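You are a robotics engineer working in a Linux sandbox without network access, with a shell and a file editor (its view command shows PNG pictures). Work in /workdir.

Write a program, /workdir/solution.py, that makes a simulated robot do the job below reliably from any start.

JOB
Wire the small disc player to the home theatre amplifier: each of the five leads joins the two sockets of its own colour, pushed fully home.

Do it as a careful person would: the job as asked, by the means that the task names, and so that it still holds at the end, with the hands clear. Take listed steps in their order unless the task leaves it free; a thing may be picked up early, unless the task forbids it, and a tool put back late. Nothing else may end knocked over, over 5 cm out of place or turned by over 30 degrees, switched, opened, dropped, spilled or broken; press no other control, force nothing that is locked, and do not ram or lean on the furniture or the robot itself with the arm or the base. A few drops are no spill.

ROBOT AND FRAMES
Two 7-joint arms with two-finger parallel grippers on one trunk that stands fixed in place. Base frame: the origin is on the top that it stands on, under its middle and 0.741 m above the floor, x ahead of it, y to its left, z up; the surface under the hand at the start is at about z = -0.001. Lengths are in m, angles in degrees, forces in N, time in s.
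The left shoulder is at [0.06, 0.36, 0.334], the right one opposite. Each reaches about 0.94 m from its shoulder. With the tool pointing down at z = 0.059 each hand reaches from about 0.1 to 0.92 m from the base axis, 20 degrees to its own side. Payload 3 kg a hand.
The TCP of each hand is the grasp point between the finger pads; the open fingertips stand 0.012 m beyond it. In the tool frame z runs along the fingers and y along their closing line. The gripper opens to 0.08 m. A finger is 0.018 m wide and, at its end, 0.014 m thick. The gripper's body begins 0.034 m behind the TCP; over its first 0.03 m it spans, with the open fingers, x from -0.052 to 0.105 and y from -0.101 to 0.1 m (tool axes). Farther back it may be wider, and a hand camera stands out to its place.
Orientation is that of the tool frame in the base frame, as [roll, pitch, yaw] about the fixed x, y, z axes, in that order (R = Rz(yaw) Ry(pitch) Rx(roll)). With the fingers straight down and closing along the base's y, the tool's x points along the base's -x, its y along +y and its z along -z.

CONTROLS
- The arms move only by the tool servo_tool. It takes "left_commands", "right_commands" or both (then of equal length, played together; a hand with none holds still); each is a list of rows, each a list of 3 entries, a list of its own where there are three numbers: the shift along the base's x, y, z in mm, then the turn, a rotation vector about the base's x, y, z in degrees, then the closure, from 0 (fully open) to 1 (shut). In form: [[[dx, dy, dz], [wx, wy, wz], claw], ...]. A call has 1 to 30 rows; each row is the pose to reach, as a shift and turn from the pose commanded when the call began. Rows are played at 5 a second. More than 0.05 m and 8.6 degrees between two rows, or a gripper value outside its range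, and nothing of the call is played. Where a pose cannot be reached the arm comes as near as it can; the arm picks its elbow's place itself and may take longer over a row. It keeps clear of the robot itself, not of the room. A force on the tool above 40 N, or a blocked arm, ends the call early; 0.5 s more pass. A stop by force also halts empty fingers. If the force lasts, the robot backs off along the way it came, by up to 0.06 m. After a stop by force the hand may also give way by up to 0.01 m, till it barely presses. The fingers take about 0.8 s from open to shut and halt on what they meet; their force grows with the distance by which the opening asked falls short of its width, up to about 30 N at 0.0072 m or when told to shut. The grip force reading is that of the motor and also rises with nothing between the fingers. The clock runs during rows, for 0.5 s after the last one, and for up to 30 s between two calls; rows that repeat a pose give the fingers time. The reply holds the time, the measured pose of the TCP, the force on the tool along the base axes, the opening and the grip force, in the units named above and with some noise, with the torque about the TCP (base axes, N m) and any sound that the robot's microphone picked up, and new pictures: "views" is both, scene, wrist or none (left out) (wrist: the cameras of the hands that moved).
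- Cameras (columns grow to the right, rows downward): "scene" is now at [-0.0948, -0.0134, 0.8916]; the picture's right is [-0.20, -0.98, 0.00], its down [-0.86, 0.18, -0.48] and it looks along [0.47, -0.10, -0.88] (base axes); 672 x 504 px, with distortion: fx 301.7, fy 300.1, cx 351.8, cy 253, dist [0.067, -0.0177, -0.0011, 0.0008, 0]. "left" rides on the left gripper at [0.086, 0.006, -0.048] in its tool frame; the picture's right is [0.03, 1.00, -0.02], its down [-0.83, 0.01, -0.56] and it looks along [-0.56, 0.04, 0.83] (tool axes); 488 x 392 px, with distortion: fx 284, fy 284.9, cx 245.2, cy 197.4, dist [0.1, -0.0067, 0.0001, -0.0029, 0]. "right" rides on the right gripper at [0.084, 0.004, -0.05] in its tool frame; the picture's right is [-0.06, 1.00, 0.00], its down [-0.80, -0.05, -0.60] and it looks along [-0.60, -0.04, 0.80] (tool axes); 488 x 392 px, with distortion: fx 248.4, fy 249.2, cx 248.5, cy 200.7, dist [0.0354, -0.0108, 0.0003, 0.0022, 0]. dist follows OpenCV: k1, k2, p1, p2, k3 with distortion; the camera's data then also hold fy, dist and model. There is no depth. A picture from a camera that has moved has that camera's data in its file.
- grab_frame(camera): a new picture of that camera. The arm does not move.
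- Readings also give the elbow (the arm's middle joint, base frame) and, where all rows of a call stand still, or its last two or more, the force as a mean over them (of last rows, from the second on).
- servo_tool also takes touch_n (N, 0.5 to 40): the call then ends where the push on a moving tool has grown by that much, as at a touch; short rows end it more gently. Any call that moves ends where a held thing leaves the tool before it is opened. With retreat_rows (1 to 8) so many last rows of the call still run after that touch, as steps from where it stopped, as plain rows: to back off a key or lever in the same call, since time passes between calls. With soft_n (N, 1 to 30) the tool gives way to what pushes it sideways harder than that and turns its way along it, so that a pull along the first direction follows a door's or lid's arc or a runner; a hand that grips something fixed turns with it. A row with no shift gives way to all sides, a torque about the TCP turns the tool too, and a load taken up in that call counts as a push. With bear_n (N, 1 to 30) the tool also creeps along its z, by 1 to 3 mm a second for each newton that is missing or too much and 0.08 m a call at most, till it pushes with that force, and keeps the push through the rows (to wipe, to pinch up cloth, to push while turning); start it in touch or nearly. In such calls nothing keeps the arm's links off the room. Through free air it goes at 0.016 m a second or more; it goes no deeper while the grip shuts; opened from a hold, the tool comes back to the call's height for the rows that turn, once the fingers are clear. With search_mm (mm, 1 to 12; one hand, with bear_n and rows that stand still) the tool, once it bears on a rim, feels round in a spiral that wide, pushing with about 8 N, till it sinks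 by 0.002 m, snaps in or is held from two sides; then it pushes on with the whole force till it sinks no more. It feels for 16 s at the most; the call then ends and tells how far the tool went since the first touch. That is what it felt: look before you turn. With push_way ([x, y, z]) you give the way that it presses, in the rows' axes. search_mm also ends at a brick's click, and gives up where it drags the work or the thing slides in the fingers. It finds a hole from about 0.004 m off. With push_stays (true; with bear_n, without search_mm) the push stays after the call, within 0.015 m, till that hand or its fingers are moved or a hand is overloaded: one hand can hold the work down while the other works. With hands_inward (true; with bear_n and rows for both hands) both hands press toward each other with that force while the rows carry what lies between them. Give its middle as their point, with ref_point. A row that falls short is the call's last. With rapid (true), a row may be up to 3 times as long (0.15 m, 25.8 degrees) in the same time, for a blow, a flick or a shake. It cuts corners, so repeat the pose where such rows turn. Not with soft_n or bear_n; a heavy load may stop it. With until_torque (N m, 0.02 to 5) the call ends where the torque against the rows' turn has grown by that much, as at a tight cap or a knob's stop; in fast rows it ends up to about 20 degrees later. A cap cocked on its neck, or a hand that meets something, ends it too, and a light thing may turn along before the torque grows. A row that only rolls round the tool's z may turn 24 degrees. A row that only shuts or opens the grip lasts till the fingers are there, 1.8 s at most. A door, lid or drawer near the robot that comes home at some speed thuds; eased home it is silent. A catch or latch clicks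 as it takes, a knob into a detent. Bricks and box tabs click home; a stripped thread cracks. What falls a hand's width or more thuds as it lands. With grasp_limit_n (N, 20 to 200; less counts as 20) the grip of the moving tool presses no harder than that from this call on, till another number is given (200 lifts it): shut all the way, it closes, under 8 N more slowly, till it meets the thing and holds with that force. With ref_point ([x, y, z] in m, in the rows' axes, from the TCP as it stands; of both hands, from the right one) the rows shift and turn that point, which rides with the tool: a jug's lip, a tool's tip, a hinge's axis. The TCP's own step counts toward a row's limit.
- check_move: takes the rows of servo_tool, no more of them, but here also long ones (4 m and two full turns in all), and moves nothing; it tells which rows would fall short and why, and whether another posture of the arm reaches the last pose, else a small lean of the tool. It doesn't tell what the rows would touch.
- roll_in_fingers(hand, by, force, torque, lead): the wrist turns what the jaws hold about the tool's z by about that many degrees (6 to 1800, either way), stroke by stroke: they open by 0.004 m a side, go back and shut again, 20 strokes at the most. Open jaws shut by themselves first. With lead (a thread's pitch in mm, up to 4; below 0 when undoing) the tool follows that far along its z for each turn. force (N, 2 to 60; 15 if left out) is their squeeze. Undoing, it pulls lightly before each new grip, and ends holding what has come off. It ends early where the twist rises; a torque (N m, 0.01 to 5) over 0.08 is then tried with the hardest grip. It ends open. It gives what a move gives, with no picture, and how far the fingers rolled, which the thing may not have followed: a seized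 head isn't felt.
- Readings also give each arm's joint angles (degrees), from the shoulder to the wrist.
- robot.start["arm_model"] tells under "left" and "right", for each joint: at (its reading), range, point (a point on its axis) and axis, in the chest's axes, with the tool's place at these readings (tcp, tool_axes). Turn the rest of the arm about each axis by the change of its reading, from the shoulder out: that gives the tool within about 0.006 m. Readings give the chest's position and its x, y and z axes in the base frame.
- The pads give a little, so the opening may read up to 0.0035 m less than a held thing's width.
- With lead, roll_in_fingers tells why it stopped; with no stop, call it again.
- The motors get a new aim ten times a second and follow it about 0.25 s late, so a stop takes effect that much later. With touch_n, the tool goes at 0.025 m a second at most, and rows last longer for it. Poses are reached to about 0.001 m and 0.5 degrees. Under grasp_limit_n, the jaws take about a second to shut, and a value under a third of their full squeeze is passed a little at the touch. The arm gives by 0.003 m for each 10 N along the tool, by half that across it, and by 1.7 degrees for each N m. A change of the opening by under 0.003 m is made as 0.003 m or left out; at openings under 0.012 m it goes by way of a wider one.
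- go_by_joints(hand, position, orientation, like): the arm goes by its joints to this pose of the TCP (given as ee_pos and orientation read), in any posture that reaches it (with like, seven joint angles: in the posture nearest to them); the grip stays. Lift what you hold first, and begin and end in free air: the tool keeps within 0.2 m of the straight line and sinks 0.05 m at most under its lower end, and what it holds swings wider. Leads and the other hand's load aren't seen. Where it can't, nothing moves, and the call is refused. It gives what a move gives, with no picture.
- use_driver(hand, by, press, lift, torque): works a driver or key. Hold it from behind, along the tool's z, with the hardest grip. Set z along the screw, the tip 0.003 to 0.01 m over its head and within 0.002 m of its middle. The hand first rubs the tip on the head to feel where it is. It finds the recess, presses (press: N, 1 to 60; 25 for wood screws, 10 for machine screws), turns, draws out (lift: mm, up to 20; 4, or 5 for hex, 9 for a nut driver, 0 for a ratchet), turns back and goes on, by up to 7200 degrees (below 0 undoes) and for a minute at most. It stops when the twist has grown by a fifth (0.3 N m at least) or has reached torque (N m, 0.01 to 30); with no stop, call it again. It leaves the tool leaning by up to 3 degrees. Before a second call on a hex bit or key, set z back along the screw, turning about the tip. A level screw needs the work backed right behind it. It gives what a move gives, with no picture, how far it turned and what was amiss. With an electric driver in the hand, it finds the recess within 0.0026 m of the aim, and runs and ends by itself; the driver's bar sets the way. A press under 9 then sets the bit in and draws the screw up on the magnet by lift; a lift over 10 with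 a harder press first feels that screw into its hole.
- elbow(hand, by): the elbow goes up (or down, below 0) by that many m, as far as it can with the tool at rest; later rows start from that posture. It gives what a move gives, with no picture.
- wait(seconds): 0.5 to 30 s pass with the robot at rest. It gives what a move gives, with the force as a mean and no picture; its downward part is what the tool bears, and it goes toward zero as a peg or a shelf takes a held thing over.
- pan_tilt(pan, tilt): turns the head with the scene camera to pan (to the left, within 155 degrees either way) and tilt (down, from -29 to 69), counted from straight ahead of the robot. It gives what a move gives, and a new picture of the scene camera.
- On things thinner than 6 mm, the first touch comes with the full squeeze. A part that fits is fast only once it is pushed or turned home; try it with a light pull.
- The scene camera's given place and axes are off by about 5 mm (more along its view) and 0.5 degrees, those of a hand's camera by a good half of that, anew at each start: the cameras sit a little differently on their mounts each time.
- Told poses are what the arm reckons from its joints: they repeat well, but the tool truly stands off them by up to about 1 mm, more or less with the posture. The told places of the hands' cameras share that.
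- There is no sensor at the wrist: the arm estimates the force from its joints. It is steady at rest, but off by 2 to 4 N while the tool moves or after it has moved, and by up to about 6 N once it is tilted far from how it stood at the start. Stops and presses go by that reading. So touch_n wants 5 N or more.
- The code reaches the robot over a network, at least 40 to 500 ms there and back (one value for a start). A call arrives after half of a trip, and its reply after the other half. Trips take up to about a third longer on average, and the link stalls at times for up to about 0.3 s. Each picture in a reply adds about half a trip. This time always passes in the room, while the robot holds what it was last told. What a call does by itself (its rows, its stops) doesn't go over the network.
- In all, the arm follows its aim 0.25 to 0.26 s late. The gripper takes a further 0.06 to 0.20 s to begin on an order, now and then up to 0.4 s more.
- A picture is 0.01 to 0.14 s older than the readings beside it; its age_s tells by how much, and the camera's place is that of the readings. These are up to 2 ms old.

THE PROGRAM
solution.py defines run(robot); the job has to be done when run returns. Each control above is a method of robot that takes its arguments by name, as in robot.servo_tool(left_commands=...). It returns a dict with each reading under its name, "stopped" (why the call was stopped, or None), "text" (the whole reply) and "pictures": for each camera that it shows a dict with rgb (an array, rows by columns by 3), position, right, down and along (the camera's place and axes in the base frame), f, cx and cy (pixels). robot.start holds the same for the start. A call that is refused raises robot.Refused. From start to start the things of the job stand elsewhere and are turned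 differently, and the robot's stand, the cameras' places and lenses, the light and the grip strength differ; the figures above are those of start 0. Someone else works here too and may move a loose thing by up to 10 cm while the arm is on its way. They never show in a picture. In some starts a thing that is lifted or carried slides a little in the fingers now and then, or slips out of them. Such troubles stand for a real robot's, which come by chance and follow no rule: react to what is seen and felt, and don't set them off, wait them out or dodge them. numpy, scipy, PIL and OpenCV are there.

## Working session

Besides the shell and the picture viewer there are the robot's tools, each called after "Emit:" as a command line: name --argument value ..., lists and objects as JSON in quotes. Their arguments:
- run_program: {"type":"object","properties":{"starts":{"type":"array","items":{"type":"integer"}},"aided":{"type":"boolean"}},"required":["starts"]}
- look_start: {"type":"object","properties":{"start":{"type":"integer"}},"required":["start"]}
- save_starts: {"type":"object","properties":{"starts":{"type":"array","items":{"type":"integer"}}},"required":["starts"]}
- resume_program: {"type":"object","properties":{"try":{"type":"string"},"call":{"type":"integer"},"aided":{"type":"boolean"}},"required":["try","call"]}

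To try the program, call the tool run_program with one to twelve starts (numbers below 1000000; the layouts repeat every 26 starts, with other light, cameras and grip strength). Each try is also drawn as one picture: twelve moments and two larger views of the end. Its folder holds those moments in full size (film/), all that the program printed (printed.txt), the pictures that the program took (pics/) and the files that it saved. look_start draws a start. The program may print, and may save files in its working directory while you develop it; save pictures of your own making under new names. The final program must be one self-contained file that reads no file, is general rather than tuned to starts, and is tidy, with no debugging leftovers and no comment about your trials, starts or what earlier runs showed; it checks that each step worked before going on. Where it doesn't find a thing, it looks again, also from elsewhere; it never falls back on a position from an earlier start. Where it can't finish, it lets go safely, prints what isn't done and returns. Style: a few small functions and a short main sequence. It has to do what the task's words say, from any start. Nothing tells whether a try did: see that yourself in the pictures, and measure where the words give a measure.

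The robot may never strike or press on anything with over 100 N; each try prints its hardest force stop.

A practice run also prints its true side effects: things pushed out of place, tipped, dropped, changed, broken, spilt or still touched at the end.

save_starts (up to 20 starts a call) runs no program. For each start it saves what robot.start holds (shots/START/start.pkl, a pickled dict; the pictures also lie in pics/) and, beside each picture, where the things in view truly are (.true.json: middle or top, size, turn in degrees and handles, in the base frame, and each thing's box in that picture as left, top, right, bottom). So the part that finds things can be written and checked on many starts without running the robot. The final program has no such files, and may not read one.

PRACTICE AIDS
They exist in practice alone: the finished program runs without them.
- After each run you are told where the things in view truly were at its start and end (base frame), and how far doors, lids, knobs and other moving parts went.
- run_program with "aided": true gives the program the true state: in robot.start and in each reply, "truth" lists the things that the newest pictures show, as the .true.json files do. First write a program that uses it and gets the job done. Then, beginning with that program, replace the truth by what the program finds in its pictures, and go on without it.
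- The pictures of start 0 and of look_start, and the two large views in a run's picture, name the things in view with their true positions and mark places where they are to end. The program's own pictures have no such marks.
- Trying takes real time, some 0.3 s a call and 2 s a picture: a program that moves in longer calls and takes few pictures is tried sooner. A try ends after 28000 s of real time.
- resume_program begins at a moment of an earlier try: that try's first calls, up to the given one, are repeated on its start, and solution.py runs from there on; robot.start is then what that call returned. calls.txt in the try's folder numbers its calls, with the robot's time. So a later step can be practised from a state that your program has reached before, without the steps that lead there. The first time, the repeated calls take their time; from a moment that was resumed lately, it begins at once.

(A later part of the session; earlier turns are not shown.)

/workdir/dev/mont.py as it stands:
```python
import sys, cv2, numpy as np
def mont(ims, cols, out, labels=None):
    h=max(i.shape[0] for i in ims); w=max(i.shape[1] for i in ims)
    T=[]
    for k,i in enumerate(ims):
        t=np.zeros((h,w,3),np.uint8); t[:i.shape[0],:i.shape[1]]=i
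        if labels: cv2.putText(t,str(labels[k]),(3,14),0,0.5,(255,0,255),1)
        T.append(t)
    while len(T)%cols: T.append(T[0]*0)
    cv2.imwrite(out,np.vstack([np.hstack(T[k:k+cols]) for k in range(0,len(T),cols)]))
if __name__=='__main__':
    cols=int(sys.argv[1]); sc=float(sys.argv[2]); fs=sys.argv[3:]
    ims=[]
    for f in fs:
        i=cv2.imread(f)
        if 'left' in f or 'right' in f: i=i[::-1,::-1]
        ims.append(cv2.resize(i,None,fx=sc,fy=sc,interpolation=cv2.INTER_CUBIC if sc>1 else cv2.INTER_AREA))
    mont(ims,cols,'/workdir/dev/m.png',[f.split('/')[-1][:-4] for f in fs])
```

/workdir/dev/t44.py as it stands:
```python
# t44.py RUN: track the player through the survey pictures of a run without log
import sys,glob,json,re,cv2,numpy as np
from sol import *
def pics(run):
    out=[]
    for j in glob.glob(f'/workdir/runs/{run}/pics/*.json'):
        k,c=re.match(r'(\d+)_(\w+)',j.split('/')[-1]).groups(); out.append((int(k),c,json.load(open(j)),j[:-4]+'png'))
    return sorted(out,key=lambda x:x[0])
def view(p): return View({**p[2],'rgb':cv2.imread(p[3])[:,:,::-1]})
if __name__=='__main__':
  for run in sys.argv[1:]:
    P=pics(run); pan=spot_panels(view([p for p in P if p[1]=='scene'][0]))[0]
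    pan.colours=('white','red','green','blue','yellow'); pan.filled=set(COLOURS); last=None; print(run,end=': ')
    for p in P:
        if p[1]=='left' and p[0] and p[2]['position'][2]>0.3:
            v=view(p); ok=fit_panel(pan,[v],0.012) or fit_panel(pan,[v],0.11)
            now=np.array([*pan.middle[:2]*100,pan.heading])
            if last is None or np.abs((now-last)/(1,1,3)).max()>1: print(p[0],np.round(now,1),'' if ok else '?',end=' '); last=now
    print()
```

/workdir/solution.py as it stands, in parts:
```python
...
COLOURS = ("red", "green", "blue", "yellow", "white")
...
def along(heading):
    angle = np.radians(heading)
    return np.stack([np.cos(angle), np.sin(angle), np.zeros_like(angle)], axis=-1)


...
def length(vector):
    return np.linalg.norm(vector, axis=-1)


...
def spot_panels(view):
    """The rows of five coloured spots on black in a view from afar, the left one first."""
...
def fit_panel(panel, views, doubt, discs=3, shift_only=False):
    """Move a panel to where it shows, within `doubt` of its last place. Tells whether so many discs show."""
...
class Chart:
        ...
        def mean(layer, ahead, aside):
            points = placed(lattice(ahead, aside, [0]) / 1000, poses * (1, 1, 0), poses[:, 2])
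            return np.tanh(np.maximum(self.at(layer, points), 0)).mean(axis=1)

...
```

Emit:
run_program --starts '[184,187,188,190,192,194,196,198,199,200,201,202]'

```text
start 184: the program ran to its end; ended at 1289 s after 777 calls; force stops 0; side effects: none; picture: runs/056_start184/film.png
truly, at the start (base frame, m): green signal lead middle [0.125, -0.047, -0.001]; green signal plug middle [0.158, 0.114, 0.002], turned 147.0 degrees; green signal plug middle [0.242, -0.028, 0.002], turned 178.0 degrees; white signal lead middle [0.234, -0.229, 0.0]; white signal plug middle [0.272, -0.102, 0.002], turned 153.0 degrees; white signal plug middle [0.318, -0.131, 0.003], turned 150.0 degrees; yellow signal lead middle [0.268, -0.166, -0.001]; yellow signal plug middle [0.381, -0.098, 0.002], turned 108.0 degrees; yellow signal plug middle [0.4, -0.153, 0.002], turned 109.0 degrees; red signal lead middle [0.363, -0.353, -0.001]; red signal plug middle [0.394, -0.236, 0.002], turned 163.0 degrees; red signal plug middle [0.425, -0.231, 0.002], turned 161.0 degrees; blue signal lead middle [0.402, -0.427, -0.001]; blue signal plug middle [0.474, -0.324, 0.002], turned 127.0 degrees; blue signal plug middle [0.499, -0.337, 0.002], turned 145.0 degrees; home theatre amplifier middle [0.611, -0.167, 0.044], turned -59.0 degrees
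truly, at the end (base frame, m): green signal lead middle [0.383, -0.143, 0.022]; green signal plug middle [0.374, 0.05, 0.036], turned 121.0 degrees; green signal plug middle [0.544, -0.252, 0.036], turned 121.0 degrees; white signal lead middle [0.353, -0.08, 0.019]; white signal plug middle [0.505, -0.187, 0.036], turned -60.0 degrees; white signal plug middle [0.335, 0.115, 0.036], turned -59.0 degrees; yellow signal lead middle [0.37, -0.172, 0.011]; yellow signal plug middle [0.412, -0.015, 0.036], turned 120.0 degrees; yellow signal plug middle [0.525, -0.219, 0.036], turned 121.0 degrees; red signal lead middle [0.328, -0.089, 0.015]; red signal plug middle [0.354, 0.083, 0.036], turned 121.0 degrees; red signal plug middle [0.486, -0.154, 0.036], turned 120.0 degrees; blue signal lead middle [0.403, -0.178, 0.021]; blue signal plug middle [0.393, 0.017, 0.036], turned 120.0 degrees; blue signal plug middle [0.563, -0.284, 0.036], turned 120.0 degrees; home theatre amplifier middle [0.611, -0.167, 0.044], turned -59.0 degrees
Looking again: the blue plug sits askew in the fingers.
All ten plugs are home.

start 187: the program ran to its end; ended at 1498 s after 912 calls; force stops 0; side effects: none; picture: runs/056_start187/film.png
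truly, at the start (base frame, m): green signal lead middle [0.281, 0.223, -0.005]; green signal plug middle [0.412, 0.181, -0.002], turned 69.0 degrees; green signal plug middle [0.349, 0.109, -0.002], turned 36.0 degrees; white signal lead middle [0.152, 0.0, -0.003]; white signal plug middle [0.275, 0.074, -0.002], turned 116.0 degrees; white signal plug middle [0.261, 0.031, -0.002], turned 124.0 degrees; yellow signal lead middle [0.228, -0.052, -0.004]; yellow signal plug middle [0.375, -0.035, -0.002], turned 59.0 degrees; yellow signal plug middle [0.313, -0.163, -0.002], turned 65.0 degrees; red signal lead middle [0.293, -0.173, -0.004]; red signal plug middle [0.436, -0.171, -0.002], turned 67.0 degrees; red signal plug middle [0.392, -0.202, -0.002], turned 101.0 degrees; blue signal lead middle [0.269, -0.284, -0.004]; blue signal plug middle [0.412, -0.292, -0.002], turned 117.0 degrees; blue signal plug middle [0.364, -0.301, -0.002], turned 91.0 degrees; small disc player middle [0.572, 0.136, 0.026], turned -91.0 degrees
truly, at the end (base frame, m): green signal lead middle [0.411, -0.045, 0.03]; green signal plug middle [0.482, 0.137, 0.033], turned -91.0 degrees; green signal plug middle [0.462, -0.233, 0.033], turned -89.0 degrees; white signal lead middle [0.406, 0.026, 0.016]; white signal plug middle [0.485, 0.214, 0.033], turned 88.0 degrees; white signal plug middle [0.46, -0.156, 0.033], turned 91.0 degrees; yellow signal lead middle [0.362, -0.065, 0.007]; yellow signal plug middle [0.479, 0.061, 0.033], turned 88.0 degrees; yellow signal plug middle [0.461, -0.195, 0.033], turned 91.0 degrees; red signal lead middle [0.371, 0.031, 0.011]; red signal plug middle [0.459, -0.118, 0.033], turned -89.0 degrees; red signal plug middle [0.484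, 0.175, 0.033], turned -92.0 degrees; blue signal lead middle [0.396, -0.084, 0.02]; blue signal plug middle [0.481, 0.099, 0.033], turned 88.0 degrees; blue signal plug middle [0.464, -0.271, 0.032], turned 92.0 degrees; home theatre amplifier middle [0.563, -0.192, 0.04], turned -88.0 degrees
Looking again: the white plug sits askew in the fingers.
Looking again: the green plug does not find its socket.
Looking again: something lies beside the blue lead.
All ten plugs are home.

start 188: the program ran to its end; ended at 1056 s after 652 calls; force stops 0; side effects: none; picture: runs/056_start188/film.png
truly, at the start (base frame, m): green signal lead middle [0.24, 0.237, 0.003]; green signal plug middle [0.351, 0.31, 0.006], turned 111.0 degrees; green signal plug middle [0.372, 0.256, 0.006], turned 111.0 degrees; white signal lead middle [0.182, 0.144, 0.004]; white signal plug middle [0.288, 0.155, 0.006], turned 49.0 degrees; white signal plug middle [0.318, 0.083, 0.006], turned 73.0 degrees; yellow signal lead middle [0.276, 0.007, 0.002]; yellow signal plug middle [0.426, 0.044, 0.006], turned 70.0 degrees; yellow signal plug middle [0.372, -0.044, 0.006], turned 103.0 degrees; red signal lead middle [0.278, -0.128, 0.002]; red signal plug middle [0.412, -0.103, 0.006], turned 119.0 degrees; red signal plug middle [0.398, -0.14, 0.006], turned 96.0 degrees; blue signal lead middle [0.243, -0.191, 0.004]; blue signal plug middle [0.4, -0.184, 0.006], turned 60.0 degrees; blue signal plug middle [0.317, -0.277, 0.006], turned 104.0 degrees; small disc player middle [0.54, 0.169, 0.035], turned -88.0 degrees
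truly, at the end (base frame, m): green signal lead middle [0.359, -0.002, 0.026]; green signal plug middle [0.448, 0.167, 0.042], turned 92.0 degrees; green signal plug middle [0.457, -0.166, 0.042], turned 92.0 degrees; white signal lead middle [0.364, 0.077, 0.019]; white signal plug middle [0.445, 0.246, 0.042], turned 92.0 degrees; white signal plug middle [0.455, -0.086, 0.042], turned 91.0 degrees; yellow signal lead middle [0.34, -0.021, 0.016]; yellow signal plug middle [0.45, 0.087, 0.042], turned -88.0 degrees; yellow signal plug middle [0.456, -0.126, 0.042], turned 92.0 degrees; red signal lead middle [0.338, 0.078, 0.022]; red signal plug middle [0.446, 0.206, 0.042], turned 92.0 degrees; red signal plug middle [0.453, -0.047, 0.042], turned 92.0 degrees; blue signal lead middle [0.361, -0.043, 0.024]; blue signal plug middle [0.449, 0.127, 0.042], turned 92.0 degrees; blue signal plug middle [0.459, -0.206, 0.042], turned 92.0 degrees; home theatre amplifier middle [0.562, -0.123, 0.05], turned -88.0 degrees
All ten plugs are home.

start 190: the program ran to its end; ended at 1462 s after 832 calls; force stops 0; side effects: none; picture: runs/056_start190/film.png
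truly, at the start (base frame, m): green signal lead middle [0.275, 0.373, -0.001]; green signal plug middle [0.397, 0.278, 0.003], turned 41.0 degrees; green signal plug middle [0.333, 0.297, 0.003], turned 70.0 degrees; white signal lead middle [0.248, 0.171, -0.001]; white signal plug middle [0.378, 0.141, 0.003], turned 64.0 degrees; white signal plug middle [0.353, 0.088, 0.003], turned 64.0 degrees; yellow signal lead middle [0.255, 0.021, -0.001]; yellow signal plug middle [0.386, 0.056, 0.003], turned 106.0 degrees; yellow signal plug middle [0.383, -0.009, 0.003], turned 80.0 degrees; red signal lead middle [0.219, -0.156, -0.001]; red signal plug middle [0.323, -0.114, 0.003], turned 105.0 degrees; red signal plug middle [0.368, -0.168, 0.003], turned 80.0 degrees; blue signal lead middle [0.283, -0.209, -0.001]; blue signal plug middle [0.412, -0.211, 0.003], turned 74.0 degrees; blue signal plug middle [0.407, -0.245, 0.003], turned 60.0 degrees; home theatre amplifier middle [0.547, -0.131, 0.047], turned -90.0 degrees
truly, at the end (base frame, m): green signal lead middle [0.362, 0.011, 0.024]; green signal plug middle [0.44, 0.195, 0.039], turned 91.0 degrees; green signal plug middle [0.441, -0.171, 0.039], turned 90.0 degrees; white signal lead middle [0.362, 0.091, 0.021]; white signal plug middle [0.439, 0.275, 0.039], turned 91.0 degrees; white signal plug middle [0.44, -0.092, 0.039], turned 90.0 degrees; yellow signal lead middle [0.329, -0.011, 0.012]; yellow signal plug middle [0.439, 0.115, 0.039], turned 91.0 degrees; yellow signal plug middle [0.441, -0.132, 0.039], turned 90.0 degrees; red signal lead middle [0.334, 0.091, 0.015]; red signal plug middle [0.439, 0.235, 0.039], turned 91.0 degrees; red signal plug middle [0.44, -0.052, 0.039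], turned 90.0 degrees; blue signal lead middle [0.36, -0.028, 0.025]; blue signal plug middle [0.44, 0.155, 0.039], turned 90.0 degrees; blue signal plug middle [0.441, -0.211, 0.039], turned 90.0 degrees; home theatre amplifier middle [0.547, -0.131, 0.047], turned -90.0 degrees
All ten plugs are home.

start 192: the program ran to its end; ended at 1476 s after 874 calls; force stops 0; side effects: none; picture: runs/056_start192/film.png
truly, at the start (base frame, m): green signal lead middle [0.235, 0.15, -0.008]; green signal plug middle [0.326, 0.28, -0.004], turned 147.0 degrees; green signal plug middle [0.348, 0.15, -0.004], turned 147.0 degrees; white signal lead middle [0.231, 0.046, -0.008]; white signal plug middle [0.358, 0.084, -0.004], turned 94.0 degrees; white signal plug middle [0.362, 0.026, -0.004], turned 94.0 degrees; yellow signal lead middle [0.299, -0.001, -0.006]; yellow signal plug middle [0.425, 0.027, -0.004], turned 114.0 degrees; yellow signal plug middle [0.428, -0.006, -0.004], turned 92.0 degrees; red signal lead middle [0.3, -0.152, -0.005]; red signal plug middle [0.392, -0.077, -0.004], turned 131.0 degrees; red signal plug middle [0.44, -0.122, -0.004], turned 111.0 degrees; blue signal lead middle [0.289, -0.196, -0.008]; blue signal plug middle [0.407, -0.239, -0.004], turned 67.0 degrees; blue signal plug middle [0.406, -0.254, -0.004], turned 71.0 degrees; small disc player middle [0.575, 0.166, 0.024], turned -89.0 degrees
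truly, at the end (base frame, m): green signal lead middle [0.396, 0.001, 0.018]; green signal plug middle [0.487, -0.167, 0.03], turned -91.0 degrees; green signal plug middle [0.487, 0.165, 0.03], turned -90.0 degrees; white signal lead middle [0.398, 0.078, 0.01]; white signal plug middle [0.487, 0.241, 0.03], turned 90.0 degrees; white signal plug middle [0.487, -0.091, 0.03], turned 89.0 degrees; yellow signal lead middle [0.37, -0.017, 0.009]; yellow signal plug middle [0.487, 0.089, 0.03], turned 90.0 degrees; yellow signal plug middle [0.487, -0.129, 0.03], turned 90.0 degrees; red signal lead middle [0.379, 0.062, 0.01]; red signal plug middle [0.487, 0.203, 0.03], turned 90.0 degrees; red signal plug middle [0.487, -0.053, 0.03], turned 90.0 degrees; blue signal lead middle [0.394, -0.039, 0.016]; blue signal plug middle [0.487, 0.127, 0.03], turned 90.0 degrees; blue signal plug middle [0.487, -0.205, 0.03], turned 90.0 degrees; home theatre amplifier middle [0.589, -0.13, 0.038], turned -90.0 degrees
All ten plugs are home.

start 194: the program ran to its end; ended at 1550 s after 823 calls; force stops 0; side effects: none; picture: runs/056_start194/film.png
truly, at the start (base frame, m): green signal lead middle [0.281, 0.238, 0.002]; green signal plug middle [0.424, 0.186, 0.005], turned 65.0 degrees; green signal plug middle [0.361, 0.181, 0.005], turned 88.0 degrees; white signal lead middle [0.232, 0.148, 0.002]; white signal plug middle [0.376, 0.139, 0.005], turned 81.0 degrees; white signal plug middle [0.326, 0.064, 0.005], turned 63.0 degrees; yellow signal lead middle [0.269, -0.026, 0.002]; yellow signal plug middle [0.387, -0.027, 0.005], turned 94.0 degrees; yellow signal plug middle [0.4, -0.07, 0.005], turned 74.0 degrees; red signal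 lead middle [0.239, -0.142, 0.003]; red signal plug middle [0.354, -0.089, 0.005], turned 119.0 degrees; red signal plug middle [0.375, -0.148, 0.005], turned 93.0 degrees; blue signal lead middle [0.298, -0.209, 0.002]; blue signal plug middle [0.423, -0.248, 0.005], turned 76.0 degrees; blue signal plug middle [0.392, -0.303, 0.005], turned 47.0 degrees; small disc player middle [0.559, 0.097, 0.033], turned -89.0 degrees
truly, at the end (base frame, m): green signal lead middle [0.371, -0.047, 0.022]; green signal plug middle [0.483, 0.103, 0.039], turned 84.0 degrees; green signal plug middle [0.447, -0.222, 0.04], turned 83.0 degrees; white signal lead middle [0.381, 0.025, 0.022]; white signal plug middle [0.491, 0.178, 0.039], turned 84.0 degrees; white signal plug middle [0.455, -0.147, 0.04], turned 83.0 degrees; yellow signal lead middle [0.352, -0.056, 0.012]; yellow signal plug middle [0.474, 0.028, 0.039], turned 84.0 degrees; yellow signal plug middle [0.451, -0.185, 0.039], turned 83.0 degrees; red signal lead middle [0.369, 0.007, 0.029]; red signal plug middle [0.487, 0.14, 0.039], turned 84.0 degrees; red signal plug middle [0.459, -0.11, 0.039], turned 84.0 degrees; blue signal lead middle [0.368, -0.082, 0.02]; blue signal plug middle [0.478, 0.065, 0.039], turned 84.0 degrees; blue signal plug middle [0.442, -0.259, 0.039], turned 83.0 degrees; home theatre amplifier middle [0.551, -0.196, 0.047], turned -96.0 degrees
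Looking again: the red lead is not alone in the fingers.
Looking again: the red lead is not alone in the fingers.
Looking again: the red lead is not alone in the fingers.
Looking again: the red lead is not alone in the fingers.
Looking again: the white plug sits askew in the fingers.
All ten plugs are home.

start 196: the program ran to its end; ended at 2190 s after 1184 calls; force stops 0; side effects: none; picture: runs/056_start196/film.png
truly, at the start (base frame, m): green signal lead middle [0.307, 0.299, 0.001]; green signal plug middle [0.435, 0.271, 0.004], turned 82.0 degrees; green signal plug middle [0.368, 0.201, 0.004], turned 12.0 degrees; white signal lead middle [0.284, 0.1, 0.001]; white signal plug middle [0.414, 0.117, 0.004], turned 85.0 degrees; white signal plug middle [0.409, 0.059, 0.004], turned 83.0 degrees; yellow signal lead middle [0.31, 0.072, 0.003]; yellow signal plug middle [0.394, -0.024, 0.004], turned 36.0 degrees; yellow signal plug middle [0.356, -0.043, 0.004], turned 48.0 degrees; red signal lead middle [0.279, -0.079, 0.001]; red signal plug middle [0.452, -0.093, 0.004], turned 86.0 degrees; red signal plug middle [0.331, -0.145, 0.004], turned 84.0 degrees; blue signal lead middle [0.248, -0.207, 0.001]; blue signal plug middle [0.358, -0.25, 0.004], turned 42.0 degrees; blue signal plug middle [0.331, -0.315, 0.004], turned 18.0 degrees; home theatre amplifier middle [0.559, -0.181, 0.045], turned -95.0 degrees
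truly, at the end (base frame, m): green signal lead middle [0.372, -0.08, 0.018]; green signal plug middle [0.481, 0.061, 0.037], turned 106.0 degrees; green signal plug middle [0.471, -0.21, 0.037], turned 84.0 degrees; white signal lead middle [0.384, -0.048, 0.021]; white signal plug middle [0.46, 0.133, 0.037], turned 106.0 degrees; white signal plug middle [0.478, -0.136, 0.037], turned 84.0 degrees; yellow signal lead middle [0.379, -0.076, 0.014]; yellow signal plug middle [0.501, -0.01, 0.037], turned 106.0 degrees; yellow signal plug middle [0.475, -0.173, 0.038], turned 82.0 degrees; red signal lead middle [0.392, -0.058, 0.018]; red signal plug middle [0.47, 0.097, 0.038], turned 106.0 degrees; red signal plug middle [0.482, -0.1, 0.037], turned 85.0 degrees; blue signal lead middle [0.372, -0.112, 0.023]; blue signal plug middle [0.491, 0.026, 0.038], turned 106.0 degrees; blue signal plug middle [0.467, -0.247, 0.038], turned 84.0 degrees; home theatre amplifier middle [0.574, -0.183, 0.045], turned -96.0 degrees
Looking again: the yellow plug sits askew in the fingers.
Looking again: something lies beside the yellow lead.
Looking again: the yellow plug sits askew in the fingers.
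Looking again: the yellow plug sits askew in the fingers.
All ten plugs are home.

start 198: the program ran to its end; ended at 1341 s after 783 calls; force stops 0; side effects: none; picture: runs/056_start198/film.png
truly, at the start (base frame, m): green signal lead middle [0.22, 0.195, -0.005]; green signal plug middle [0.353, 0.183, -0.002], turned 53.0 degrees; green signal plug middle [0.322, 0.122, -0.002], turned 97.0 degrees; white signal lead middle [0.239, 0.022, -0.005]; white signal plug middle [0.368, 0.094, -0.002], turned 115.0 degrees; white signal plug middle [0.362, -0.013, -0.002], turned 95.0 degrees; yellow signal lead middle [0.265, -0.123, -0.005]; yellow signal plug middle [0.392, -0.131, -0.002], turned 104.0 degrees; yellow signal plug middle [0.388, -0.154, -0.002], turned 91.0 degrees; red signal lead middle [0.326, -0.195, -0.005]; red signal plug middle [0.458, -0.165, -0.002], turned 83.0 degrees; red signal plug middle [0.451, -0.223, -0.002], turned 82.0 degrees; blue signal lead middle [0.298, -0.313, -0.005]; blue signal plug middle [0.427, -0.282, -0.002], turned 102.0 degrees; blue signal plug middle [0.421, -0.38, -0.002], turned 71.0 degrees; small disc player middle [0.529, 0.113, 0.026], turned -95.0 degrees
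truly, at the end (base frame, m): green signal lead middle [0.42, -0.089, 0.018]; green signal plug middle [0.48, 0.09, 0.033], turned 100.0 degrees; green signal plug middle [0.537, -0.237, 0.033], turned 100.0 degrees; white signal lead middle [0.407, -0.017, 0.014]; white signal plug middle [0.466, 0.164, 0.033], turned 100.0 degrees; white signal plug middle [0.523, -0.163, 0.033], turned 101.0 degrees; yellow signal lead middle [0.398, -0.111, 0.009]; yellow signal plug middle [0.493, 0.015, 0.032], turned 100.0 degrees; yellow signal plug middle [0.53, -0.2, 0.032], turned 101.0 degrees; red signal lead middle [0.386, -0.021, 0.011]; red signal plug middle [0.473, 0.127, 0.033], turned 100.0 degrees; red signal plug middle [0.516, -0.126, 0.033], turned 101.0 degrees; blue signal lead middle [0.425, -0.13, 0.018]; blue signal plug middle [0.486, 0.053, 0.033], turned 100.0 degrees; blue signal plug middle [0.544, -0.275, 0.033], turned 100.0 degrees; home theatre amplifier middle [0.629, -0.181, 0.04], turned -79.0 degrees
All ten plugs are home.

start 199: the program ran to its end; ended at 1494 s after 863 calls; force stops 0; side effects: none; picture: runs/056_start199/film.png
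truly, at the start (base frame, m): green signal lead middle [0.275, 0.364, -0.004]; green signal plug middle [0.403, 0.328, -0.001], turned 62.0 degrees; green signal plug middle [0.376, 0.277, -0.001], turned 62.0 degrees; white signal lead middle [0.306, 0.198, -0.004]; white signal plug middle [0.423, 0.132, -0.001], turned 51.0 degrees; white signal plug middle [0.392, 0.102, -0.001], turned 43.0 degrees; yellow signal lead middle [0.336, -0.06, -0.003]; yellow signal plug middle [0.416, 0.066, -0.001], turned 151.0 degrees; yellow signal plug middle [0.435, -0.015, -0.001], turned 155.0 degrees; red signal lead middle [0.259, -0.143, -0.003]; red signal plug middle [0.359, -0.077, -0.001], turned 121.0 degrees; red signal plug middle [0.4, -0.119, -0.001], turned 105.0 degrees; blue signal lead middle [0.272, -0.179, -0.004]; blue signal plug middle [0.406, -0.191, -0.001], turned 71.0 degrees; blue signal plug middle [0.386, -0.246, -0.001], turned 71.0 degrees; small disc player middle [0.551, 0.191, 0.028], turned -86.0 degrees
truly, at the end (base frame, m): green signal lead middle [0.39, 0.015, 0.025]; green signal plug middle [0.449, 0.184, 0.035], turned -85.0 degrees; green signal plug middle [0.469, -0.144, 0.035], turned -87.0 degrees; white signal lead middle [0.362, 0.092, 0.011]; white signal plug middle [0.444, 0.262, 0.035], turned 94.0 degrees; white signal plug middle [0.464, -0.066, 0.035], turned 94.0 degrees; yellow signal lead middle [0.347, -0.005, 0.008]; yellow signal plug middle [0.454, 0.106, 0.035], turned 94.0 degrees; yellow signal plug middle [0.466, -0.105, 0.035], turned 94.0 degrees; red signal lead middle [0.344, 0.101, 0.013]; red signal plug middle [0.446, 0.223, 0.035], turned 94.0 degrees; red signal plug middle [0.461, -0.027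, 0.035], turned 95.0 degrees; blue signal lead middle [0.368, -0.026, 0.017]; blue signal plug middle [0.452, 0.145, 0.035], turned 94.0 degrees; blue signal plug middle [0.472, -0.183, 0.035], turned 94.0 degrees; home theatre amplifier middle [0.571, -0.098, 0.043], turned -86.0 degrees
All ten plugs are home.

start 200: the program ran to its end; ended at 1377 s after 727 calls; force stops 0; side effects: none; picture: runs/056_start200/film.png
truly, at the start (base frame, m): green signal lead middle [0.208, 0.217, -0.001]; green signal plug middle [0.308, 0.289, 0.002], turned 135.0 degrees; green signal plug middle [0.328, 0.159, 0.002], turned 39.0 degrees; white signal lead middle [0.231, -0.056, 0.0]; white signal plug middle [0.32, 0.04, 0.002], turned 122.0 degrees; white signal plug middle [0.356, -0.007, 0.002], turned 123.0 degrees; yellow signal lead middle [0.274, -0.073, -0.001]; yellow signal plug middle [0.403, -0.048, 0.002], turned 90.0 degrees; yellow signal plug middle [0.403, -0.107, 0.002], turned 89.0 degrees; red signal lead middle [0.308, -0.217, 0.0]; red signal plug middle [0.422, -0.163, 0.002], turned 123.0 degrees; red signal plug middle [0.441, -0.201, 0.002], turned 105.0 degrees; blue signal lead middle [0.345, -0.267, -0.001]; blue signal plug middle [0.476, -0.277, 0.002], turned 91.0 degrees; blue signal plug middle [0.469, -0.293, 0.002], turned 86.0 degrees; small disc player middle [0.567, 0.104, 0.03], turned -77.0 degrees
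truly, at the end (base frame, m): green signal lead middle [0.405, -0.082, 0.016]; green signal plug middle [0.479, 0.087, 0.036], turned 100.0 degrees; green signal plug middle [0.526, -0.221, 0.036], turned 98.0 degrees; white signal lead middle [0.394, -0.007, 0.014]; white signal plug middle [0.466, 0.162, 0.036], turned 100.0 degrees; white signal plug middle [0.515, -0.145, 0.036], turned 98.0 degrees; yellow signal lead middle [0.391, -0.109, 0.011]; yellow signal plug middle [0.492, 0.011, 0.036], turned 100.0 degrees; yellow signal plug middle [0.52, -0.183, 0.036], turned 98.0 degrees; red signal lead middle [0.382, -0.014, 0.013]; red signal plug middle [0.472, 0.124, 0.036], turned 100.0 degrees; red signal plug middle [0.51, -0.107, 0.036], turned 98.0 degrees; blue signal lead middle [0.41, -0.117, 0.019]; blue signal plug middle [0.486, 0.049, 0.036], turned 100.0 degrees; blue signal plug middle [0.531, -0.259, 0.036], turned 98.0 degrees; home theatre amplifier middle [0.622, -0.169, 0.044], turned -82.0 degrees
Looking again: the yellow plug sits askew in the fingers.
Looking again: the red cable is not where it was seen.
All ten plugs are home.

start 201: the program ran to its end; ended at 1569 s after 791 calls; force stops 0; side effects: none; picture: runs/056_start201/film.png
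truly, at the start (base frame, m): green signal lead middle [0.181, 0.182, -0.001]; green signal plug middle [0.27, 0.216, 0.002], turned 74.0 degrees; green signal plug middle [0.339, 0.142, 0.002], turned 80.0 degrees; white signal lead middle [0.221, 0.021, 0.0]; white signal plug middle [0.328, 0.075, 0.002], turned 86.0 degrees; white signal plug middle [0.359, -0.051, 0.002], turned 61.0 degrees; yellow signal lead middle [0.265, 0.031, -0.001]; yellow signal plug middle [0.397, 0.099, 0.002], turned 127.0 degrees; yellow signal plug middle [0.368, 0.027, 0.002], turned 129.0 degrees; red signal lead middle [0.209, -0.14, 0.0]; red signal plug middle [0.343, -0.109, 0.002], turned 90.0 degrees; red signal plug middle [0.332, -0.154, 0.002], turned 100.0 degrees; blue signal lead middle [0.211, -0.181, -0.001]; blue signal plug middle [0.338, -0.208, 0.002], turned 67.0 degrees; blue signal plug middle [0.321, -0.255, 0.002], turned 69.0 degrees; home theatre amplifier middle [0.509, -0.154, 0.043], turned -91.0 degrees
truly, at the end (base frame, m): green signal lead middle [0.366, -0.012, 0.021]; green signal plug middle [0.454, 0.167, 0.036], turned 89.0 degrees; green signal plug middle [0.437, -0.194, 0.036], turned 91.0 degrees; white signal lead middle [0.37, 0.065, 0.015]; white signal plug middle [0.456, 0.242, 0.036], turned 89.0 degrees; white signal plug middle [0.434, -0.12, 0.036], turned 93.0 degrees; yellow signal lead middle [0.365, -0.015, 0.022]; yellow signal plug middle [0.435, -0.157, 0.036], turned 92.0 degrees; yellow signal plug middle [0.452, 0.093, 0.035], turned -92.0 degrees; red signal lead middle [0.341, 0.062, 0.013]; red signal plug middle [0.455, 0.205, 0.036], turned 89.0 degrees; red signal plug middle [0.432, -0.083, 0.036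], turned 93.0 degrees; blue signal lead middle [0.366, -0.048, 0.024]; blue signal plug middle [0.453, 0.13, 0.036], turned 89.0 degrees; blue signal plug middle [0.439, -0.231, 0.036], turned 92.0 degrees; home theatre amplifier middle [0.534, -0.152, 0.043], turned -87.0 degrees
Looking again: the yellow lead is not alone in the fingers.
Looking again: the yellow plug was taken too high up.
All ten plugs are home.

start 202: the program ran to its end; ended at 1453 s after 792 calls; force stops 0; side effects: none; picture: runs/056_start202/film.png
truly, at the start (base frame, m): green signal lead middle [0.246, 0.204, -0.005]; green signal plug middle [0.373, 0.239, -0.002], turned 93.0 degrees; green signal plug middle [0.376, 0.181, -0.002], turned 93.0 degrees; white signal lead middle [0.189, 0.069, -0.005]; white signal plug middle [0.297, 0.102, -0.002], turned 89.0 degrees; white signal plug middle [0.327, 0.096, -0.002], turned 107.0 degrees; yellow signal lead middle [0.268, 0.008, -0.005]; yellow signal plug middle [0.403, -0.013, -0.002], turned 70.0 degrees; yellow signal plug middle [0.381, -0.028, -0.002], turned 84.0 degrees; red signal lead middle [0.27, -0.226, -0.005]; red signal plug middle [0.34, -0.118, -0.002], turned 130.0 degrees; red signal plug middle [0.362, -0.143, -0.002], turned 170.0 degrees; blue signal lead middle [0.383, -0.358, -0.005]; blue signal plug middle [0.4, -0.26, -0.002], turned 151.0 degrees; blue signal plug middle [0.483, -0.241, -0.002], turned 157.0 degrees; small disc player middle [0.53, 0.172, 0.025], turned -81.0 degrees
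truly, at the end (base frame, m): green signal lead middle [0.347, -0.05, 0.012]; green signal plug middle [0.417, 0.1, 0.032], turned 116.0 degrees; green signal plug middle [0.486, -0.17, 0.032], turned 100.0 degrees; white signal lead middle [0.373, 0.022, 0.024]; white signal plug middle [0.385, 0.167, 0.032], turned 115.0 degrees; white signal plug middle [0.473, -0.097, 0.032], turned 100.0 degrees; yellow signal lead middle [0.348, -0.08, 0.006]; yellow signal plug middle [0.449, 0.032, 0.032], turned 115.0 degrees; yellow signal plug middle [0.48, -0.134, 0.032], turned 100.0 degrees; red signal lead middle [0.353, -0.002, 0.011]; red signal plug middle [0.401, 0.134, 0.032], turned -65.0 degrees; red signal plug middle [0.466, -0.06, 0.032], turned -80.0 degrees; blue signal lead middle [0.357, -0.091, 0.013]; blue signal plug middle [0.433, 0.066, 0.032], turned 116.0 degrees; blue signal plug middle [0.493, -0.207, 0.032], turned 100.0 degrees; home theatre amplifier middle [0.577, -0.116, 0.039], turned -80.0 degrees
All ten plugs are home.
```

```bash
cd /workdir/dev && md5sum ../solution.py final_052.py && cat > t53.py <<'E'
import sys
from t44 import *
for run in sys.argv[1:]:
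    P=pics(run); pan=spot_panels(view([p for p in P if p[1]=='scene'][0]))[0]
    pan.colours=('white','red','green','blue','yellow'); pan.filled=set(COLOURS); T=[]
    for p in P:
        if p[1]=='left' and p[0] and p[2]['position'][2]>0.3:
            v=view(p)
            if fit_panel(pan,[v],0.012) or fit_panel(pan,[v],0.11): T.append([p[0],*(pan.middle+0.088*along(pan.heading))[:2],pan.heading])
    T=np.array(T); d=np.diff(T,axis=0); j=np.argmax(length(d[:,1:3]))
    print(run,'player moved %.1f cm, turned %.0f deg; biggest step %.1f cm at pic %d-%d'%(100*length(T[-1,1:3]-T[0,1:3]),T[-1,3]-T[0,3],100*length(d[j,1:3]),T[j,0],T[j+1,0]),flush=True)
E
python3 t53.py $(cd ../runs; ls -d 056*)
```

```text
2c34e546a76328f8d99d6f7998010091  ../solution.py
2c34e546a76328f8d99d6f7998010091  final_052.py
056_start184 player moved 2.4 cm, turned 2 deg; biggest step 1.1 cm at pic 161-229
056_start187 player moved 1.2 cm, turned -1 deg; biggest step 1.1 cm at pic 162-217
056_start188 player moved 1.3 cm, turned -0 deg; biggest step 0.7 cm at pic 165-232
056_start190 player moved 2.2 cm, turned -1 deg; biggest step 1.1 cm at pic 23-91
056_start192 player moved 1.4 cm, turned -1 deg; biggest step 0.8 cm at pic 124-193
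056_start194 player moved 2.4 cm, turned -7 deg; biggest step 1.6 cm at pic 210-243
056_start196 player moved 3.6 cm, turned 16 deg; biggest step 5.8 cm at pic 1087-1123
056_start198 player moved 5.1 cm, turned 15 deg; biggest step 3.0 cm at pic 743-825
056_start199 player moved 0.3 cm, turned 0 deg; biggest step 0.2 cm at pic 64-114
056_start200 player moved 1.3 cm, turned -4 deg; biggest step 0.6 cm at pic 293-347
056_start201 player moved 2.6 cm, turned -2 deg; biggest step 1.8 cm at pic 173-234
056_start202 player moved 3.6 cm, turned 16 deg; biggest step 4.0 cm at pic 557-616
```

```bash
cd /workdir/dev && python3 - <<'E'
import glob
from t44 import *
from mont import mont
ims=[];lab=[]
for r in sorted(glob.glob('/workdir/runs/056*')):
    run=r.split('/')[-1]; P=[p for p in pics(run) if p[1]!='scene'][-2:]
    for p in P:
        im=cv2.imread(p[3])[::-1,::-1][130:330,44:444]
        ims.append(np.ascontiguousarray((255*(im/255)**0.75).astype(np.uint8))); lab.append(run[9:]+p[1][0])
mont(ims,4,'m.png',lab)
E
```

```text
(no output)
```

View /workdir/dev/m.png

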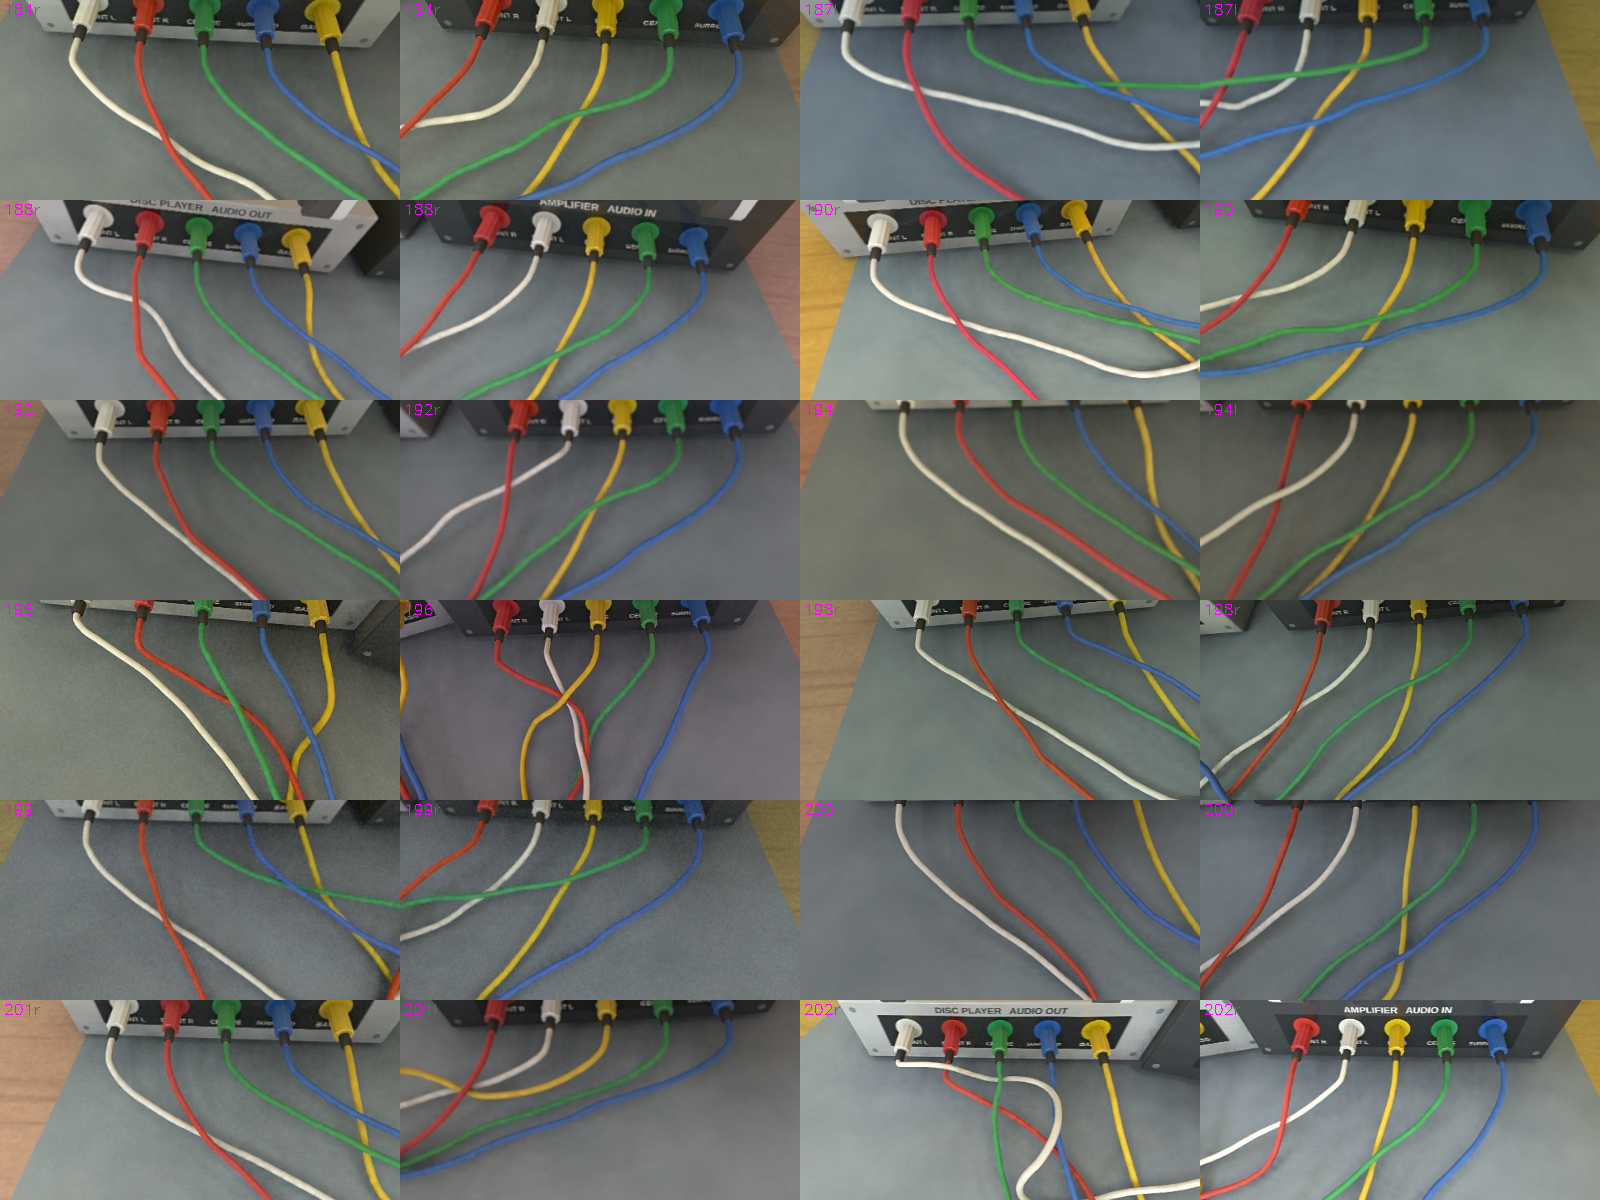

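```bash
cd /workdir/dev && python3 - <<'E'
import numpy as np
# true plug middles (mm): player W R G B Y | amplifier R W Y G B | amplifier middle
T={184:("335 115 354 83 374 50 393 17 412 -15","486 -154 505 -187 525 -219 544 -252 563 -284","611 -167"),
187:("485 214 484 175 482 137 481 99 479 61","459 -118 460 -156 461 -195 462 -233 464 -271","563 -192"),
188:("445 246 446 206 448 167 449 127 450 87","453 -47 455 -86 456 -126 457 -166 459 -206","562 -123"),
190:("439 275 439 235 440 195 440 155 439 115","440 -52 440 -92 441 -132 441 -171 441 -211","547 -131"),
192:("487 241 487 203 487 165 487 127 487 89","487 -53 487 -91 487 -129 487 -167 487 -205","589 -130"),
194:("491 178 487 140 483 103 478 65 474 28","459 -110 455 -147 451 -185 447 -222 442 -259","551 -196"),
196:("460 133 470 97 481 61 491 26 501 -10","482 -100 478 -136 475 -173 471 -210 467 -247","574 -183"),
198:("466 164 473 127 480 90 486 53 493 15","516 -126 523 -163 530 -200 537 -237 544 -275","629 -181"),
199:("444 262 446 223 449 184 452 145 454 106","461 -27 464 -66 466 -105 469 -144 472 -183","571 -98"),
200:("466 162 472 124 479 87 486 49 492 11","510 -107 515 -145 520 -183 526 -221 531 -259","622 -169"),
201:("456 242 455 205 454 167 453 130 452 93","432 -83 434 -120 435 -157 437 -194 439 -231","534 -152"),
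202:("385 167 401 134 417 100 433 66 449 32","466 -60 473 -97 480 -134 486 -170 493 -207","577 -116")}
for s,(p,a,m) in T.items():
    out=[]
    for r in (p,a):
        P=np.array(r.split(),float).reshape(5,2); c=P.mean(0); u=np.linalg.svd(P-c)[2]
        pitch=np.abs(np.diff((P-c)@u[0])); out.append('off line %.1f pitch %.1f-%.1f'%(np.abs((P-c)@u[1]).max(),pitch.min(),pitch.max()))
    print(s,*out,'depth/pitch %.3f'%(abs((np.array(m.split(),float)-c)@u[1])/pitch.mean()),sep=' | ')
E
python3 t44.py 056_start198; grep -nE "open\(|pickle|print\(|truth|start [0-9]" ../solution.py
```

```text
184 | off line 0.3 pitch 37.2-38.6 | off line 0.4 pitch 37.2-38.1 | depth/pitch 2.672
187 | off line 0.3 pitch 38.0-39.0 | off line 0.4 pitch 38.0-39.0 | depth/pitch 2.661
188 | off line 0.4 pitch 39.0-40.0 | off line 0.4 pitch 39.0-40.0 | depth/pitch 2.666
190 | off line 0.6 pitch 40.0-40.0 | off line 0.4 pitch 39.0-40.0 | depth/pitch 2.677
192 | off line 0.0 pitch 38.0-38.0 | off line 0.0 pitch 38.0-38.0 | depth/pitch 2.684
194 | off line 0.4 pitch 37.2-38.3 | off line 0.4 pitch 37.2-38.2 | depth/pitch 2.690
196 | off line 0.3 pitch 36.4-37.6 | off line 0.4 pitch 36.2-37.2 | depth/pitch 2.704
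198 | off line 0.4 pitch 37.5-38.6 | off line 0.1 pitch 37.7-38.6 | depth/pitch 2.661
199 | off line 0.4 pitch 39.0-39.1 | off line 0.4 pitch 39.0-39.1 | depth/pitch 2.681
200 | off line 0.4 pitch 37.7-38.6 | off line 0.4 pitch 38.3-38.5 | depth/pitch 2.674
201 | off line 0.0 pitch 37.0-38.0 | off line 0.4 pitch 37.0-37.1 | depth/pitch 2.665
202 | off line 0.2 pitch 36.7-37.6 | off line 0.3 pitch 36.5-37.7 | depth/pitch 2.649
056_start198: 23 [43.5 12.1 -5. ]  456 [45.5 11.7 -6.2]  825 [48.6  9.2 10. ]  
1221:            print(f"Looking again: {setback}.")
1233:        print(f"Stopping: {setback}.")
1235:    print(f"Leads that are not done: {', '.join(undone)}." if undone else "All ten plugs are home.")
```

View /workdir/runs/056_start198/film.png

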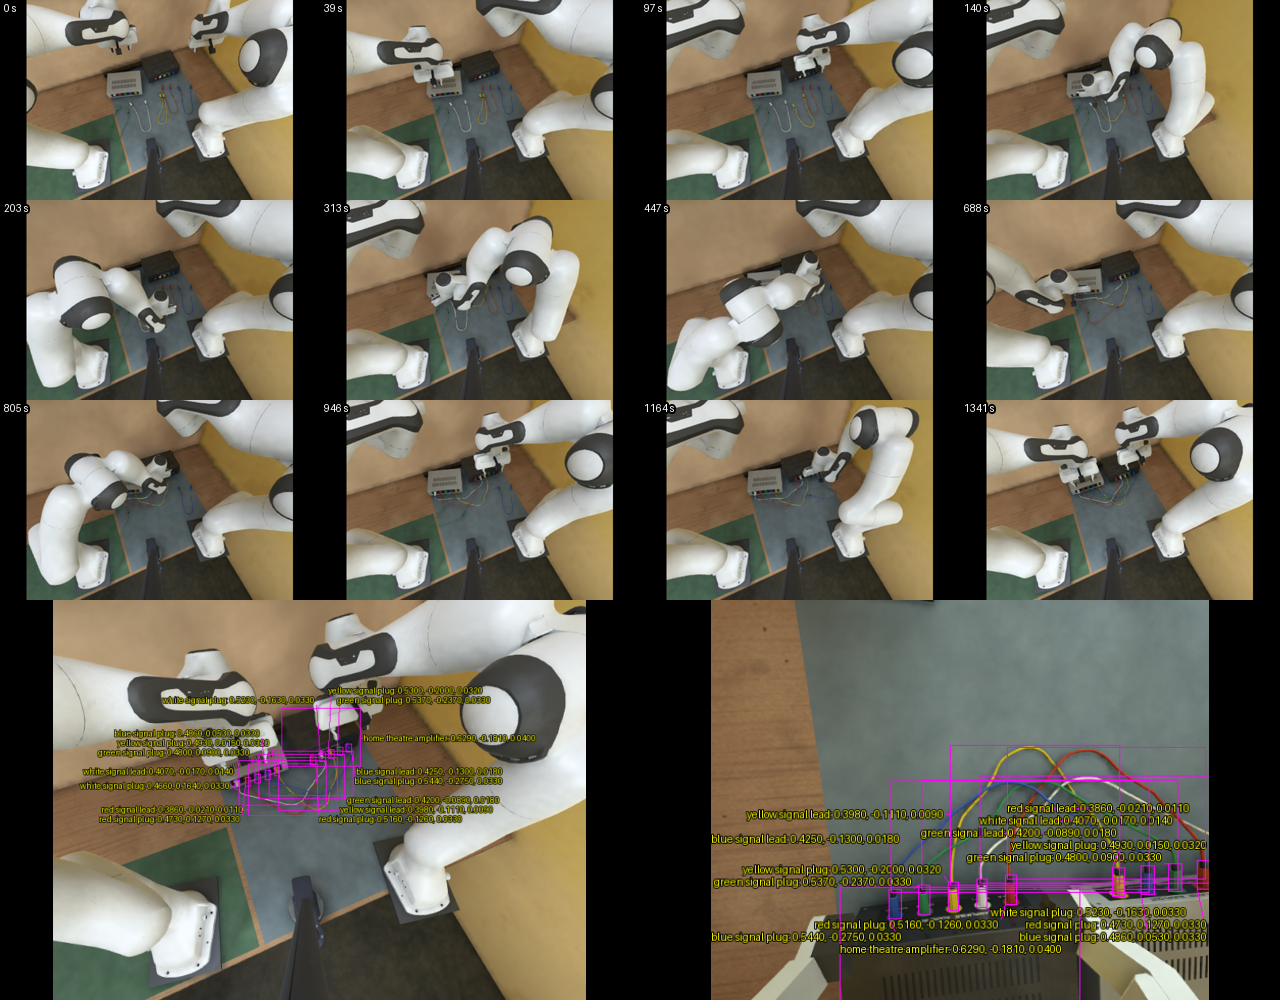

